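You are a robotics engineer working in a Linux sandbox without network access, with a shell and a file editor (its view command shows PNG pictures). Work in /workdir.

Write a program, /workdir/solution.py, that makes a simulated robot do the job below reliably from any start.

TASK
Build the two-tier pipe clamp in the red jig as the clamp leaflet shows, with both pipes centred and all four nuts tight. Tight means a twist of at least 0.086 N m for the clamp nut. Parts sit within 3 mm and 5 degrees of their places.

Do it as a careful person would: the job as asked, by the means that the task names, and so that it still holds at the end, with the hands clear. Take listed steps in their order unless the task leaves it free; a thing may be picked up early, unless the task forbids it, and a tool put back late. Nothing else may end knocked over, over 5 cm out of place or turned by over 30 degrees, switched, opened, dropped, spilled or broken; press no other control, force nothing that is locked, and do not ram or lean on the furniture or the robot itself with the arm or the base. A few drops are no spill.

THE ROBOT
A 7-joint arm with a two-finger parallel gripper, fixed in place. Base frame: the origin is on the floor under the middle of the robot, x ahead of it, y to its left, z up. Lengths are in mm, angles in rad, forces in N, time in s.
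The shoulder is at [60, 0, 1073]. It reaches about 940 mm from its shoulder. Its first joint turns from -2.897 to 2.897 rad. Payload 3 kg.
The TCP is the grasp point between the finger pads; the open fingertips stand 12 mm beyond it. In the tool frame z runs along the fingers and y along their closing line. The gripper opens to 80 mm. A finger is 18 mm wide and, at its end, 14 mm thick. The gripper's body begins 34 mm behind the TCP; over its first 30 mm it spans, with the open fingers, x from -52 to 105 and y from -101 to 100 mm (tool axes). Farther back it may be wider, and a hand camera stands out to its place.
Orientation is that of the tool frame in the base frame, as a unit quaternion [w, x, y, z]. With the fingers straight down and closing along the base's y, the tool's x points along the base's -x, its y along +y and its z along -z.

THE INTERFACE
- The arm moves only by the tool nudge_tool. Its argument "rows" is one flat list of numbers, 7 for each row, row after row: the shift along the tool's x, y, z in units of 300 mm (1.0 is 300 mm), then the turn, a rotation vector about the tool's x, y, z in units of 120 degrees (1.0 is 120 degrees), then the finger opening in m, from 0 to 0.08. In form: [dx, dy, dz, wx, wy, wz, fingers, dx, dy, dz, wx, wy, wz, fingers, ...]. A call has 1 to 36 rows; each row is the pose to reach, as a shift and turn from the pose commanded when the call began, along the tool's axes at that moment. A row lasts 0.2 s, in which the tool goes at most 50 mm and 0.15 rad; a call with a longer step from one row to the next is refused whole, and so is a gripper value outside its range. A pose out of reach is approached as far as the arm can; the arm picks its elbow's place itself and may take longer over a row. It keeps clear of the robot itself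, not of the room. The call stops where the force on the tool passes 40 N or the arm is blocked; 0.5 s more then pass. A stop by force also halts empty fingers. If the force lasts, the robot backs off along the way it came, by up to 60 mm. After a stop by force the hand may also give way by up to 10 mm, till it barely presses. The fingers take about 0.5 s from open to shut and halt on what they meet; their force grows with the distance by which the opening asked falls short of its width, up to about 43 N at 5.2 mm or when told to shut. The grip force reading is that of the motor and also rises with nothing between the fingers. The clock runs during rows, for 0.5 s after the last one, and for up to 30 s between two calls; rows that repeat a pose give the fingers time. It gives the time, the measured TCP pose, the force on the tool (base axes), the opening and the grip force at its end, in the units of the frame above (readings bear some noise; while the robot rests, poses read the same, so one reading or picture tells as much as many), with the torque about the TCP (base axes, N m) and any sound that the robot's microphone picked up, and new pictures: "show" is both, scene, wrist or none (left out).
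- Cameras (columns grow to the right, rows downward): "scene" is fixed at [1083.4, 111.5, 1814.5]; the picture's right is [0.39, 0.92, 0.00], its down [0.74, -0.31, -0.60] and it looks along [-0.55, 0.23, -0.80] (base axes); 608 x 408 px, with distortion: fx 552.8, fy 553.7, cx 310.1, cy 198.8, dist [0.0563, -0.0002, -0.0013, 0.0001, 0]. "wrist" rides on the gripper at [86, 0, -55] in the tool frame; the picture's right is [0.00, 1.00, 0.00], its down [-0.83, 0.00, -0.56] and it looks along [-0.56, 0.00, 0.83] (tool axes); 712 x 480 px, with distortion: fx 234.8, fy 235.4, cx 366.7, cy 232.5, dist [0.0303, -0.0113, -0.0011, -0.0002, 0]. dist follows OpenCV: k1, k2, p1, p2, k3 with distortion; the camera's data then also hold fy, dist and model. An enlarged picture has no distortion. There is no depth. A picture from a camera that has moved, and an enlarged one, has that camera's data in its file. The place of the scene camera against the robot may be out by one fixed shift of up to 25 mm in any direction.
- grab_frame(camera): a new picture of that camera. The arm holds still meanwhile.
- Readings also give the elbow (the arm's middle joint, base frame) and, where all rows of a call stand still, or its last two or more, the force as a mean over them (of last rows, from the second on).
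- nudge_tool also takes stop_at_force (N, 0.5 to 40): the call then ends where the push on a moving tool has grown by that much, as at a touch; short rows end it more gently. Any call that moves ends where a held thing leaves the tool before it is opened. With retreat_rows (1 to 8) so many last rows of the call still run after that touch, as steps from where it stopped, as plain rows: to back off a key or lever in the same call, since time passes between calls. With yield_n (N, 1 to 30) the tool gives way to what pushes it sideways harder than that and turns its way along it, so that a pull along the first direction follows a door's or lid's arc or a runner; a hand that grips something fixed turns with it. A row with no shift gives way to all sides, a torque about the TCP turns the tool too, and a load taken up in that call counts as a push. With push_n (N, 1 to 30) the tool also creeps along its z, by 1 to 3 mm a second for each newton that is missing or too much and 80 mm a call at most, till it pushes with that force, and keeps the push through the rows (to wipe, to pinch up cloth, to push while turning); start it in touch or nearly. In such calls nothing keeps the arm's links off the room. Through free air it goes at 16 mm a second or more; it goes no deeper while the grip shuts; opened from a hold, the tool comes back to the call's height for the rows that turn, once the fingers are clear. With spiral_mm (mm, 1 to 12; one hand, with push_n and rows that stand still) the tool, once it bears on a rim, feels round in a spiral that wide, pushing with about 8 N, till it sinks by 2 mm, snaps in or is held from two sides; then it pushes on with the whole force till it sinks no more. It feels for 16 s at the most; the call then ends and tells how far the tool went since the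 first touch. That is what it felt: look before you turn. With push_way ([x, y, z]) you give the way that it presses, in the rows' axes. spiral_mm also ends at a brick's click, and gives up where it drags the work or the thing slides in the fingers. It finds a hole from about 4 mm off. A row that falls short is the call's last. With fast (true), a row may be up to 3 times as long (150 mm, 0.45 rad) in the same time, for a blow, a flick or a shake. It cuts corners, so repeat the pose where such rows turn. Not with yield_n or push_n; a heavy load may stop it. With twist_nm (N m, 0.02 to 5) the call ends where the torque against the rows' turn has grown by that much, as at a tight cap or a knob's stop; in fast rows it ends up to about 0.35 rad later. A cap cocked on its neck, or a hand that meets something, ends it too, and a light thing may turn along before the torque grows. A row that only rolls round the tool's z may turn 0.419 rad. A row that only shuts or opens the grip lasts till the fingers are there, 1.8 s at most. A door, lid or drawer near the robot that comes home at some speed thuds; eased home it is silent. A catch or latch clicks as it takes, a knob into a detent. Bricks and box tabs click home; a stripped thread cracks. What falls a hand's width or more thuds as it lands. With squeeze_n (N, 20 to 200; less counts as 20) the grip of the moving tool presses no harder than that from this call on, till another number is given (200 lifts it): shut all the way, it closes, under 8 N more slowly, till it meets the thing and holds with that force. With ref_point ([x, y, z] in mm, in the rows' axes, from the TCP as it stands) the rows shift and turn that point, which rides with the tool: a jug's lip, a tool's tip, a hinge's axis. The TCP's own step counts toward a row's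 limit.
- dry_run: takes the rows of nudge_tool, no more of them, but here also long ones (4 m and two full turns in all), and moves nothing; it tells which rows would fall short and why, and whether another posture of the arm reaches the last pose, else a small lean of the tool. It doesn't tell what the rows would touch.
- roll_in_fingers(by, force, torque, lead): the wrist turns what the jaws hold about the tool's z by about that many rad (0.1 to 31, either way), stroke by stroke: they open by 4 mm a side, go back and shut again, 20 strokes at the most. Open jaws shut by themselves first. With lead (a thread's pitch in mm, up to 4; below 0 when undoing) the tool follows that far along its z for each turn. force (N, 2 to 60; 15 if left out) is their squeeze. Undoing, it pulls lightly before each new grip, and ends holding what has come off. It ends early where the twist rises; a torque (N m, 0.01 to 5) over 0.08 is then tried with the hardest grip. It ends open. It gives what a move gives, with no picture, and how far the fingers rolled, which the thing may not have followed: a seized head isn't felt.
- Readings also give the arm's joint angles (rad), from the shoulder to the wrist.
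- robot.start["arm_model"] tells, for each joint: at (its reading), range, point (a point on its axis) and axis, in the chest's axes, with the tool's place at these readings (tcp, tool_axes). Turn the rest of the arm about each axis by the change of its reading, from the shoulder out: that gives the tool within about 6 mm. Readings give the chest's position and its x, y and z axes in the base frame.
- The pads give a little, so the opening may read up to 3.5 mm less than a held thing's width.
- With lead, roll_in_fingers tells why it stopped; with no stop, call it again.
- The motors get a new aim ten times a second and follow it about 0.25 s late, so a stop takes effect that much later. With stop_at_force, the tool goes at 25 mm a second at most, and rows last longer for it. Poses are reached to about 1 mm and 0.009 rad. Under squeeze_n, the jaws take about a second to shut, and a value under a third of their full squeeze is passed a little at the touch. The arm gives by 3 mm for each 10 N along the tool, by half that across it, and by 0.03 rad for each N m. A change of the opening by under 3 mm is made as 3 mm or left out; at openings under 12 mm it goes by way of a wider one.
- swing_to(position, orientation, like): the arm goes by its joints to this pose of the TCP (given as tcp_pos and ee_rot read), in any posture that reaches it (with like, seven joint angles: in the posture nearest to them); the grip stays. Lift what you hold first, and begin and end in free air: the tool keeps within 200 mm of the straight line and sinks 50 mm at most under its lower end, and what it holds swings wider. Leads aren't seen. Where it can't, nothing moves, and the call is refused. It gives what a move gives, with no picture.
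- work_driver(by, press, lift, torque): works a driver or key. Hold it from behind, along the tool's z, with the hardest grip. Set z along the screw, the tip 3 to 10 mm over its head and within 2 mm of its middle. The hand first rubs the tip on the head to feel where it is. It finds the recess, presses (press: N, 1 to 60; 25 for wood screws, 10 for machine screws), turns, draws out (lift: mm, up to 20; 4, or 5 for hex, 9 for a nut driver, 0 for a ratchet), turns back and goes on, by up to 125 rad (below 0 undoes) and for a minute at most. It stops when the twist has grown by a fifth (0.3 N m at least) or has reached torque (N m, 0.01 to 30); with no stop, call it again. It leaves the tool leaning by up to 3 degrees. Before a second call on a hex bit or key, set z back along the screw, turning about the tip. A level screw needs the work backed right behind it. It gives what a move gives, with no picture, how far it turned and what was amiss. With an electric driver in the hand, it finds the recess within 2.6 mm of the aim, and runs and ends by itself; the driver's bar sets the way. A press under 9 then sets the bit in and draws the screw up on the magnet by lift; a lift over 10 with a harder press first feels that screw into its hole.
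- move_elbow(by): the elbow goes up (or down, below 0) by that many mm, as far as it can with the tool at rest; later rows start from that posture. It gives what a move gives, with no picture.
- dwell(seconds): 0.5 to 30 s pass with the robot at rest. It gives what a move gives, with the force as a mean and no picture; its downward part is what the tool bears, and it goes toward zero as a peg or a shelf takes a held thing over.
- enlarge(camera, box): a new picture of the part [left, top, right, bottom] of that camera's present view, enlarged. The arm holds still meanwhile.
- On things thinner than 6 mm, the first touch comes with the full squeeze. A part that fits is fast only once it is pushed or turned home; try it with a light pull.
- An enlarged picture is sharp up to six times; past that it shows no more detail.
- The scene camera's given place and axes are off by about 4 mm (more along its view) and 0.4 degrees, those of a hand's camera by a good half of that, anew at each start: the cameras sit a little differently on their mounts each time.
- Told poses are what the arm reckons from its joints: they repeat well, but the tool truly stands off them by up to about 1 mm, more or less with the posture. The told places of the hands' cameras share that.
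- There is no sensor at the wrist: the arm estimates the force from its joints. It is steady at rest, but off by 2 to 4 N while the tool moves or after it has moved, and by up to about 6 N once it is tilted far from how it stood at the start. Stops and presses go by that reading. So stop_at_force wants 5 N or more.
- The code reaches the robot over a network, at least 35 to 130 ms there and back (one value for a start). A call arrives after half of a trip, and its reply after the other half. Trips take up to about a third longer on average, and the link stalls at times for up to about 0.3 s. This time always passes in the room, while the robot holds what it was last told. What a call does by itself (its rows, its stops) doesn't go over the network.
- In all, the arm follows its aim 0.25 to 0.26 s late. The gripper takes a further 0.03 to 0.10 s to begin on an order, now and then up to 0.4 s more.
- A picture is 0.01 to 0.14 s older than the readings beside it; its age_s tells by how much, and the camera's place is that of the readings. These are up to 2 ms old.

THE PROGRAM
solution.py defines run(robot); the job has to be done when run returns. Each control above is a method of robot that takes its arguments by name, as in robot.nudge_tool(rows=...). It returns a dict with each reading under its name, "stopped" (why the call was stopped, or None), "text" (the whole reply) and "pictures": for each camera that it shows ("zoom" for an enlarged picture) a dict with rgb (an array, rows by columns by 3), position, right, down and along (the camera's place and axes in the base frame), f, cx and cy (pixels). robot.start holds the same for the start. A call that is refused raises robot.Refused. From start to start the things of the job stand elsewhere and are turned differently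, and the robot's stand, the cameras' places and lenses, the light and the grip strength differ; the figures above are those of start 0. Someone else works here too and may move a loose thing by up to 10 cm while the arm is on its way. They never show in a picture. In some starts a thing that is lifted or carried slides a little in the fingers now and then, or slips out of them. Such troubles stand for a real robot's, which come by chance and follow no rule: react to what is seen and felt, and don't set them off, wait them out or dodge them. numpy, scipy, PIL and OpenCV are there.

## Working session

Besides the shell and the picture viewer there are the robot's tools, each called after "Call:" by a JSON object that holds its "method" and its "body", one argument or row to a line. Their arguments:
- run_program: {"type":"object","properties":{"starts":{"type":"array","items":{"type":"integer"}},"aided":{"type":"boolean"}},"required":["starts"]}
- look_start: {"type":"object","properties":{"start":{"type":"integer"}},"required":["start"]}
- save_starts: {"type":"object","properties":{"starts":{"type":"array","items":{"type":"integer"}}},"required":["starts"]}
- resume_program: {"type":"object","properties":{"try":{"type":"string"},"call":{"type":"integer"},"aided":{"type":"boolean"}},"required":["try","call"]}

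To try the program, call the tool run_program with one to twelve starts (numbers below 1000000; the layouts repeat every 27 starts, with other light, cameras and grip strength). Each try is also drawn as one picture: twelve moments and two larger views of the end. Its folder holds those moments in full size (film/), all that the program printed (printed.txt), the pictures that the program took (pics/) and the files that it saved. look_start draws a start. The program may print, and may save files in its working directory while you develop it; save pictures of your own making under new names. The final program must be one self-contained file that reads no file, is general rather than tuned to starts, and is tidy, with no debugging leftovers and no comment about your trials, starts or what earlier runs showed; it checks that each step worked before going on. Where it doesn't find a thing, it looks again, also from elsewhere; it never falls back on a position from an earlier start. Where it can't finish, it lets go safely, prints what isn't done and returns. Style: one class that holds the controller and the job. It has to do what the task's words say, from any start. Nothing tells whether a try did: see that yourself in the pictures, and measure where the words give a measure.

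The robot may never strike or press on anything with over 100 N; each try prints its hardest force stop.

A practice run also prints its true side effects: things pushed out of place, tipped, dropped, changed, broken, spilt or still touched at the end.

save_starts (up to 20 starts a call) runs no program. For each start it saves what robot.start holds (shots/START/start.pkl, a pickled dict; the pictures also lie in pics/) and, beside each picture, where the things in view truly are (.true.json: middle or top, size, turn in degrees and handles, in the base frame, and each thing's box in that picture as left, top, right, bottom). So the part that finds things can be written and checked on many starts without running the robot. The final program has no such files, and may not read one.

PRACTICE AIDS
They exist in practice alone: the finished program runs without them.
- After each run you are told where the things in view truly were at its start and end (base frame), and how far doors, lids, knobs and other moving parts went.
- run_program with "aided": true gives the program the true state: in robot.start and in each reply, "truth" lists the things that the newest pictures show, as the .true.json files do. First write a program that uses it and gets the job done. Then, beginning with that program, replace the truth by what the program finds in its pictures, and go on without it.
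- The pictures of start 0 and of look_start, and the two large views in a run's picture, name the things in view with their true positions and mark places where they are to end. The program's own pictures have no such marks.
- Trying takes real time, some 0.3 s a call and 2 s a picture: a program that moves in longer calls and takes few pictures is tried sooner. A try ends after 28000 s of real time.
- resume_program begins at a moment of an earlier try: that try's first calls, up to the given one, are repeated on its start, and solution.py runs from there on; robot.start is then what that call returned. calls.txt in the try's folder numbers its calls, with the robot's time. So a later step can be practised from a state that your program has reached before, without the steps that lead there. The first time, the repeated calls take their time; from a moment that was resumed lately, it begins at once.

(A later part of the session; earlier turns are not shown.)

View /workdir/tmp/nuts_062.png

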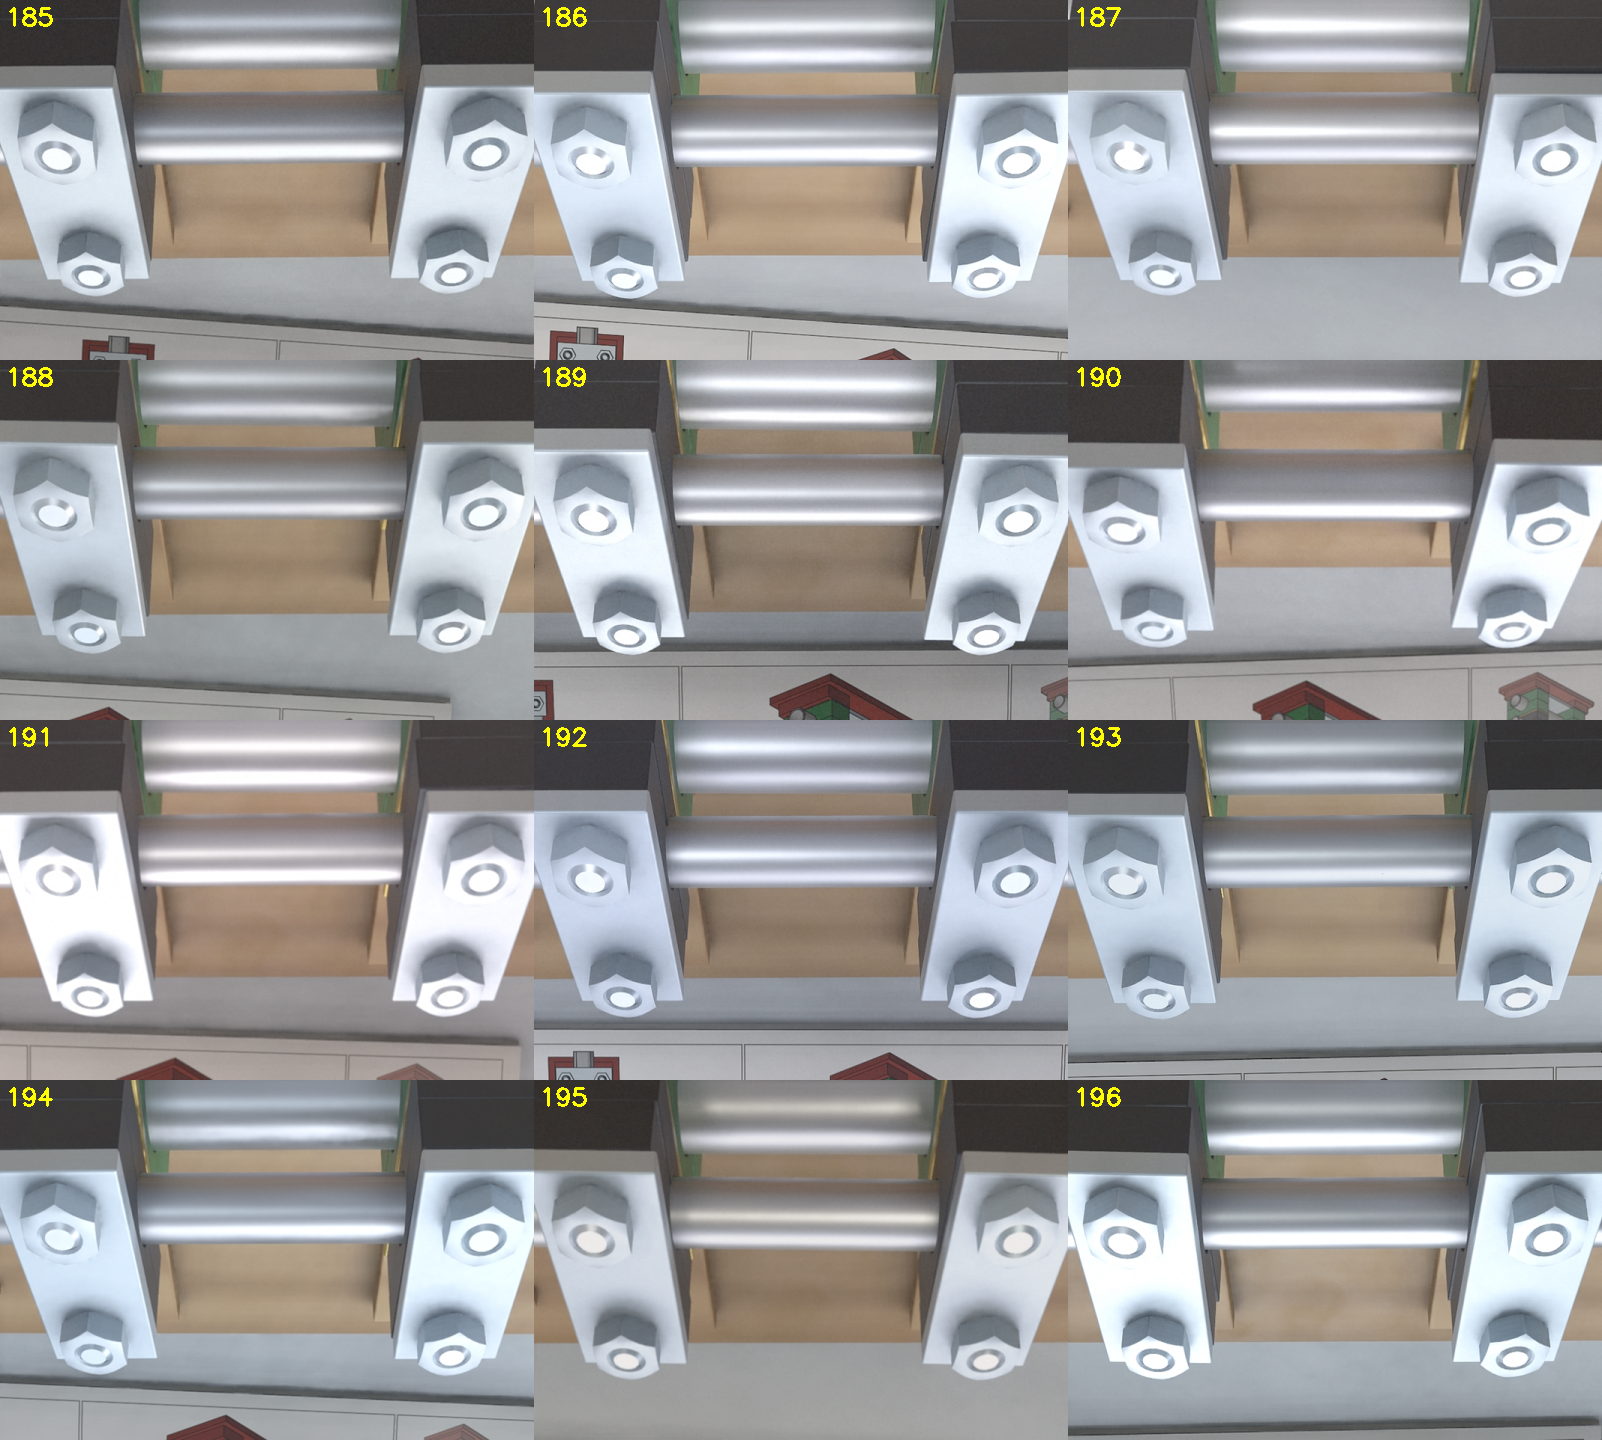

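View /workdir/runs/062_start189/film.png

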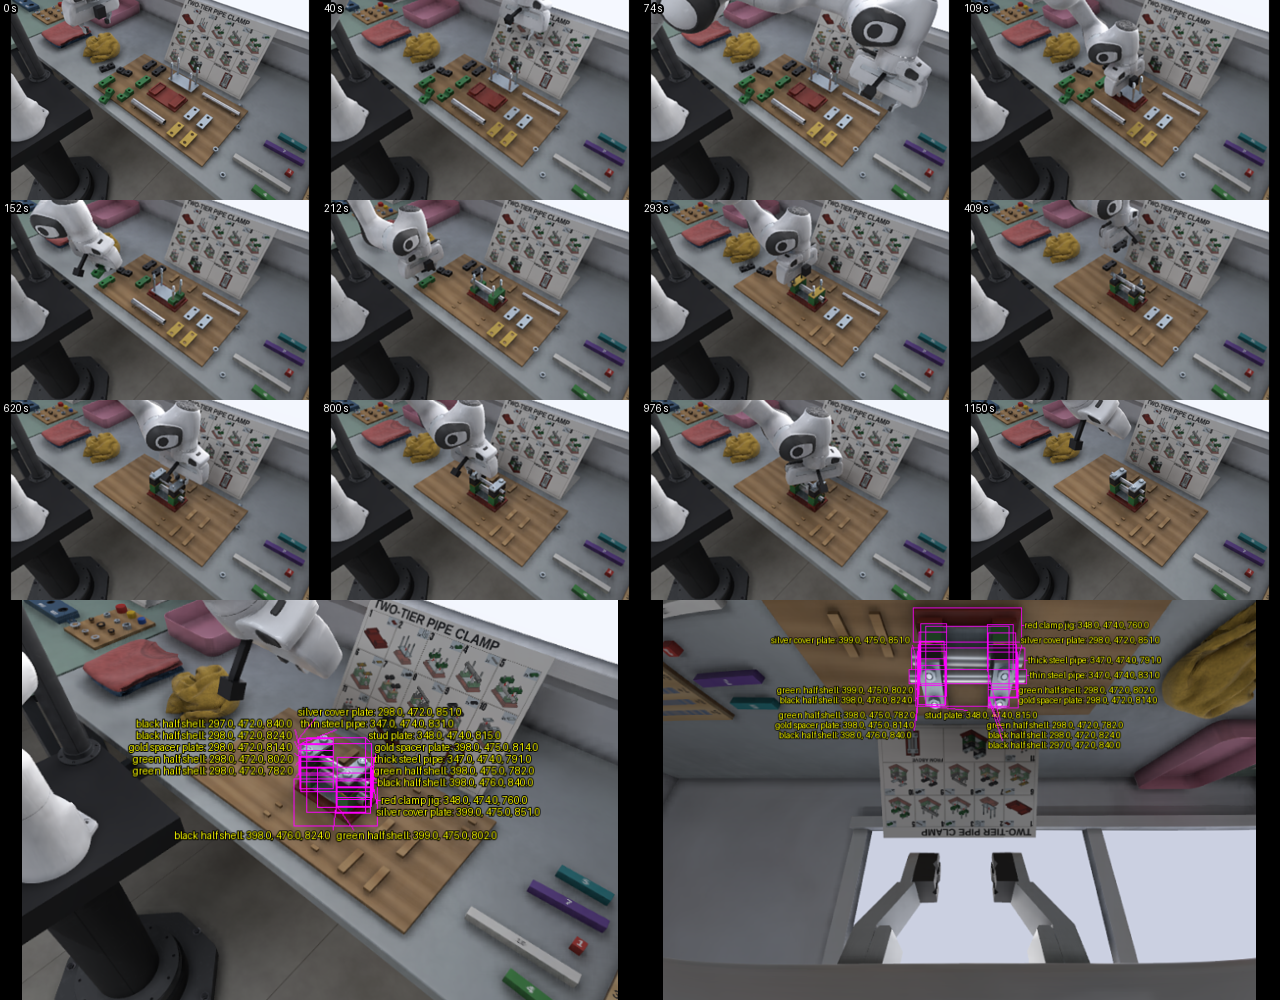

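```bash
cd /workdir && cat dev/exp4.py; grep -n roll runs/062_start196/calls.txt | tail -4; sed -n '686,702p' runs/062_start196/calls.txt | tr '\n' ';'; grep -n "NUT_TORQUE =" -A1 solution.py; grep -n "NUT_TORQUE" src/b_shapes.py src/e_hand.py
```

```text
import numpy as np, cv2
def run(robot):
    st=dict(a=0.,n=0)
    def go(d,gap,n=3):
        r=robot.nudge_tool(rows=[0,0,0,0,0,d/np.radians(120),gap/1000]*n); st['a']+=d
        return r
    def sweep(name,d,k,gap,limit=9,ref=0):
        out=[]
        for _ in range(k):
            r=go(d,gap); out.append('%.2f:%.2f%s'%(st['a'],r['ft_torque'][2],'' if gap else '/%.1f'%r['finger_gap']))
            if 'heard' in r['text']: out.append('HEARD')
            if abs(r['ft_torque'][2]-ref)>limit: break
        print(name,' '.join(out)); return r['ft_torque'][2]
    def see():
        go(0,27,1); r=robot.enlarge(camera='wrist',box=[307,120,426,200]); st['n']+=1
        cv2.imwrite('n%d.png'%st['n'],r['pictures']['zoom']['rgb'][:,:,::-1])
        print('see',st['n'],[ {k:t[k] for k in t if k in('middle','turn','turned','turn_deg')} for t in r.get('truth',[]) if 'nut' in str(t.get('name',''))][:1] if isinstance(r.get('truth'),list) else '')
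    see()
    m=sweep('air-',-.03,4,27); p=sweep('air+',.03,3,27)
    go(0,0,1); sweep('on+',.015,14,0,.33,p); see()
    go(0,0,1); sweep('on-',-.05,16,0); see()
    go(0,0,1); sweep('on+',.04,24,0,.3,p); see()
657:657 1072.4 s roll_in_fingers
681:681 1142.0 s roll_in_fingers
684:684 1206.1 s roll_in_fingers
687:687 1259.9 s roll_in_fingers
686 1207.3 s nudge_tool;687 1259.9 s roll_in_fingers;688 1260.0 s enlarge;689 1261.2 s nudge_tool;690 1262.2 s nudge_tool;691 1263.5 s nudge_tool;692 1264.3 s nudge_tool;693 1264.5 s dry_run;694 1266.7 s nudge_tool;695 1266.7 s enlarge;696 1266.9 s enlarge;697 1268.2 s nudge_tool;698 1268.3 s dry_run;699 1269.1 s nudge_tool;700 1269.1 s enlarge;701 1269.3 s enlarge;702 1270.9 s nudge_tool;src/e_hand.py:161:THREAD_PITCH, NUT_TORQUE, NUT_WIDTH = 1.5, 0.18, 17
```

```bash
cd /workdir && cp dev/exp4.py solution.py; cat runs/027_*/printed.txt
```

```text
see 1 []
air- -0.03:0.15 -0.06:0.16 -0.09:0.14 -0.12:0.16
air+ -0.09:0.09 -0.06:0.10 -0.03:0.07
on+ -0.01:0.18/16.2 0.00:0.16/16.2 0.01:0.25/16.6 0.03:0.22/16.6 0.04:0.21/16.6 0.06:0.23/16.6 0.07:0.20/16.6 0.09:0.23/16.9 0.10:0.26/16.9 0.12:0.24/16.9 0.14:0.23/16.9 0.15:0.27/17.3 0.17:0.29/17.3 0.18:0.27/17.3
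see 2 []
on- 0.13:0.20/16.9 0.08:0.36/16.6 0.03:0.04/16.2 -0.02:0.00/16.6 -0.07:-0.06/16.6 -0.12:-0.09/16.6 -0.17:-0.14/16.6 -0.22:-0.03/16.6 -0.27:-0.07/16.6 -0.32:-0.08/16.6 -0.37:0.00/16.6 -0.42:-0.02/16.6 -0.47:0.02/16.6 -0.52:0.02/16.6 -0.57:0.00/16.6 -0.62:0.07/16.6
see 3 []
on+ -0.58:0.07/16.2 -0.54:0.06/16.2 -0.50:0.09/16.2 -0.46:0.11/16.2 -0.42:0.08/16.2 -0.38:0.11/16.2 -0.34:0.05/16.2 -0.30:0.08/16.2 -0.26:0.09/16.2 -0.22:0.14/16.2 -0.18:0.14/16.2 -0.14:0.13/16.2 -0.10:0.10/16.6 -0.06:0.17/16.6 -0.02:0.26/16.6 0.02:0.27/16.6 0.06:0.27/16.6 0.10:0.29/16.9 0.14:0.23/17.3 0.18:0.24/17.6 0.22:0.23/17.6 0.26:0.13/18.0 0.30:0.18/18.4 0.34:0.19/18.4
see 4 []
```

Call:
{"method": "resume_program", "body": {
  "try": "062_start196",
  "call": 689
}}

```text
start 196: the program ran to its end; ended at 1325 s after 58 calls; force stops 0; side effects: none; picture: runs/063_start196/film.png
truly, at the start (base frame, mm): red clamp jig middle [201.0, 488.0, 760.0], turned 6.0 degrees; stud plate middle [190.0, 597.0, 807.0], turned 6.0 degrees; green half shell middle [76.0, 337.0, 759.0], turned -84.0 degrees; green half shell middle [-161.0, 359.0, 750.0], turned -61.0 degrees; thick steel pipe middle [213.0, 373.0, 761.0], turned -85.0 degrees; green half shell middle [-41.0, 352.0, 759.0], turned 6.0 degrees; green half shell middle [67.0, 469.0, 759.0], turned 6.0 degrees; gold spacer plate middle [347.0, 392.0, 759.0], turned 6.0 degrees; gold spacer plate middle [407.0, 398.0, 759.0], turned 6.0 degrees; black half shell middle [-66.0, 551.0, 757.0], turned -140.0 degrees; black half shell middle [-99.0, 451.0, 755.0], turned -94.0 degrees; thin steel pipe middle [379.0, 617.0, 758.0], turned 96.0 degrees; black half shell middle [57.0, 573.0, 757.0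], turned 6.0 degrees; black half shell middle [-3.0, 567.0, 757.0], turned 6.0 degrees; silver cover plate middle [337.0, 492.0, 760.0], turned 6.0 degrees; silver cover plate middle [396.0, 498.0, 760.0], turned 6.0 degrees
truly, at the end (base frame, mm): red clamp jig middle [202.0, 486.0, 760.0], turned 6.0 degrees; stud plate middle [201.0, 485.0, 815.0], turned 6.0 degrees; green half shell middle [251.0, 491.0, 782.0], turned -174.0 degrees; green half shell middle [151.0, 480.0, 782.0], turned 6.0 degrees; thick steel pipe middle [201.0, 486.0, 791.0], turned 96.0 degrees; green half shell middle [151.0, 480.0, 802.0], turned 6.0 degrees; green half shell middle [251.0, 491.0, 802.0], turned 6.0 degrees; gold spacer plate middle [252.0, 490.0, 814.0], turned 6.0 degrees; gold spacer plate middle [152.0, 480.0, 814.0], turned 6.0 degrees; black half shell middle [251.0, 491.0, 824.0], turned -174.0 degrees; black half shell middle [152.0, 481.0, 824.0], turned -174.0 degrees; thin steel pipe middle [202.0, 486.0, 831.0], turned -84.0 degrees; black half shell middle [251.0, 491.0, 840.0], turned 4.0 degrees; black half shell middle [151.0, 481.0, 840.0], turned 6.0 degrees; silver cover plate middle [251.0, 490.0, 851.0], turned 4.0 degrees; silver cover plate middle [152.0, 480.0, 851.0], turned 6.0 degrees
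see 1 
air- -0.03:-0.01 -0.06:0.03 -0.09:0.02 -0.12:-0.03
air+ -0.09:-0.03 -0.06:-0.03 -0.03:-0.08
on+ -0.01:0.14/16.2 0.00:0.04/16.2 0.01:0.03/16.5 0.03:0.07/16.5 0.04:0.24/16.5 0.06:0.12/16.5 0.07:0.23/16.8 0.09:0.20/16.8 0.10:0.29/16.8
see 2 
on- 0.05:0.13/16.5 0.00:-0.02/16.2 -0.05:-0.13/16.2 -0.10:-0.25/16.2 -0.15:-0.25/16.2 -0.20:-0.20/16.2 -0.24:-0.05/16.2 -0.29:-0.13/16.2 -0.34:-0.22/16.2 -0.39:-0.06/16.2 -0.44:-0.15/16.2 -0.49:0.00/16.2 -0.54:-0.11/16.2 -0.59:-0.12/16.2 -0.65:0.07/16.2 -0.70:-0.06/16.2
see 3 
on+ -0.66:-0.12/16.2 -0.61:-0.17/16.2 -0.57:-0.16/16.2 -0.53:-0.17/16.2 -0.49:-0.06/16.2 -0.45:0.07/16.2 -0.41:0.02/16.2 -0.38:-0.07/16.2 -0.34:-0.12/16.2 -0.30:-0.07/16.2 -0.26:0.07/16.2 -0.22:0.08/16.2 -0.18:0.11/16.2 -0.14:0.21/16.2 -0.10:0.24/16.2
see 4
```

```bash
cd /workdir && cp tmp/final_062.py solution.py && cmp solution.py runs/062_start185/solution.py && echo restored
```

```text
restored
```

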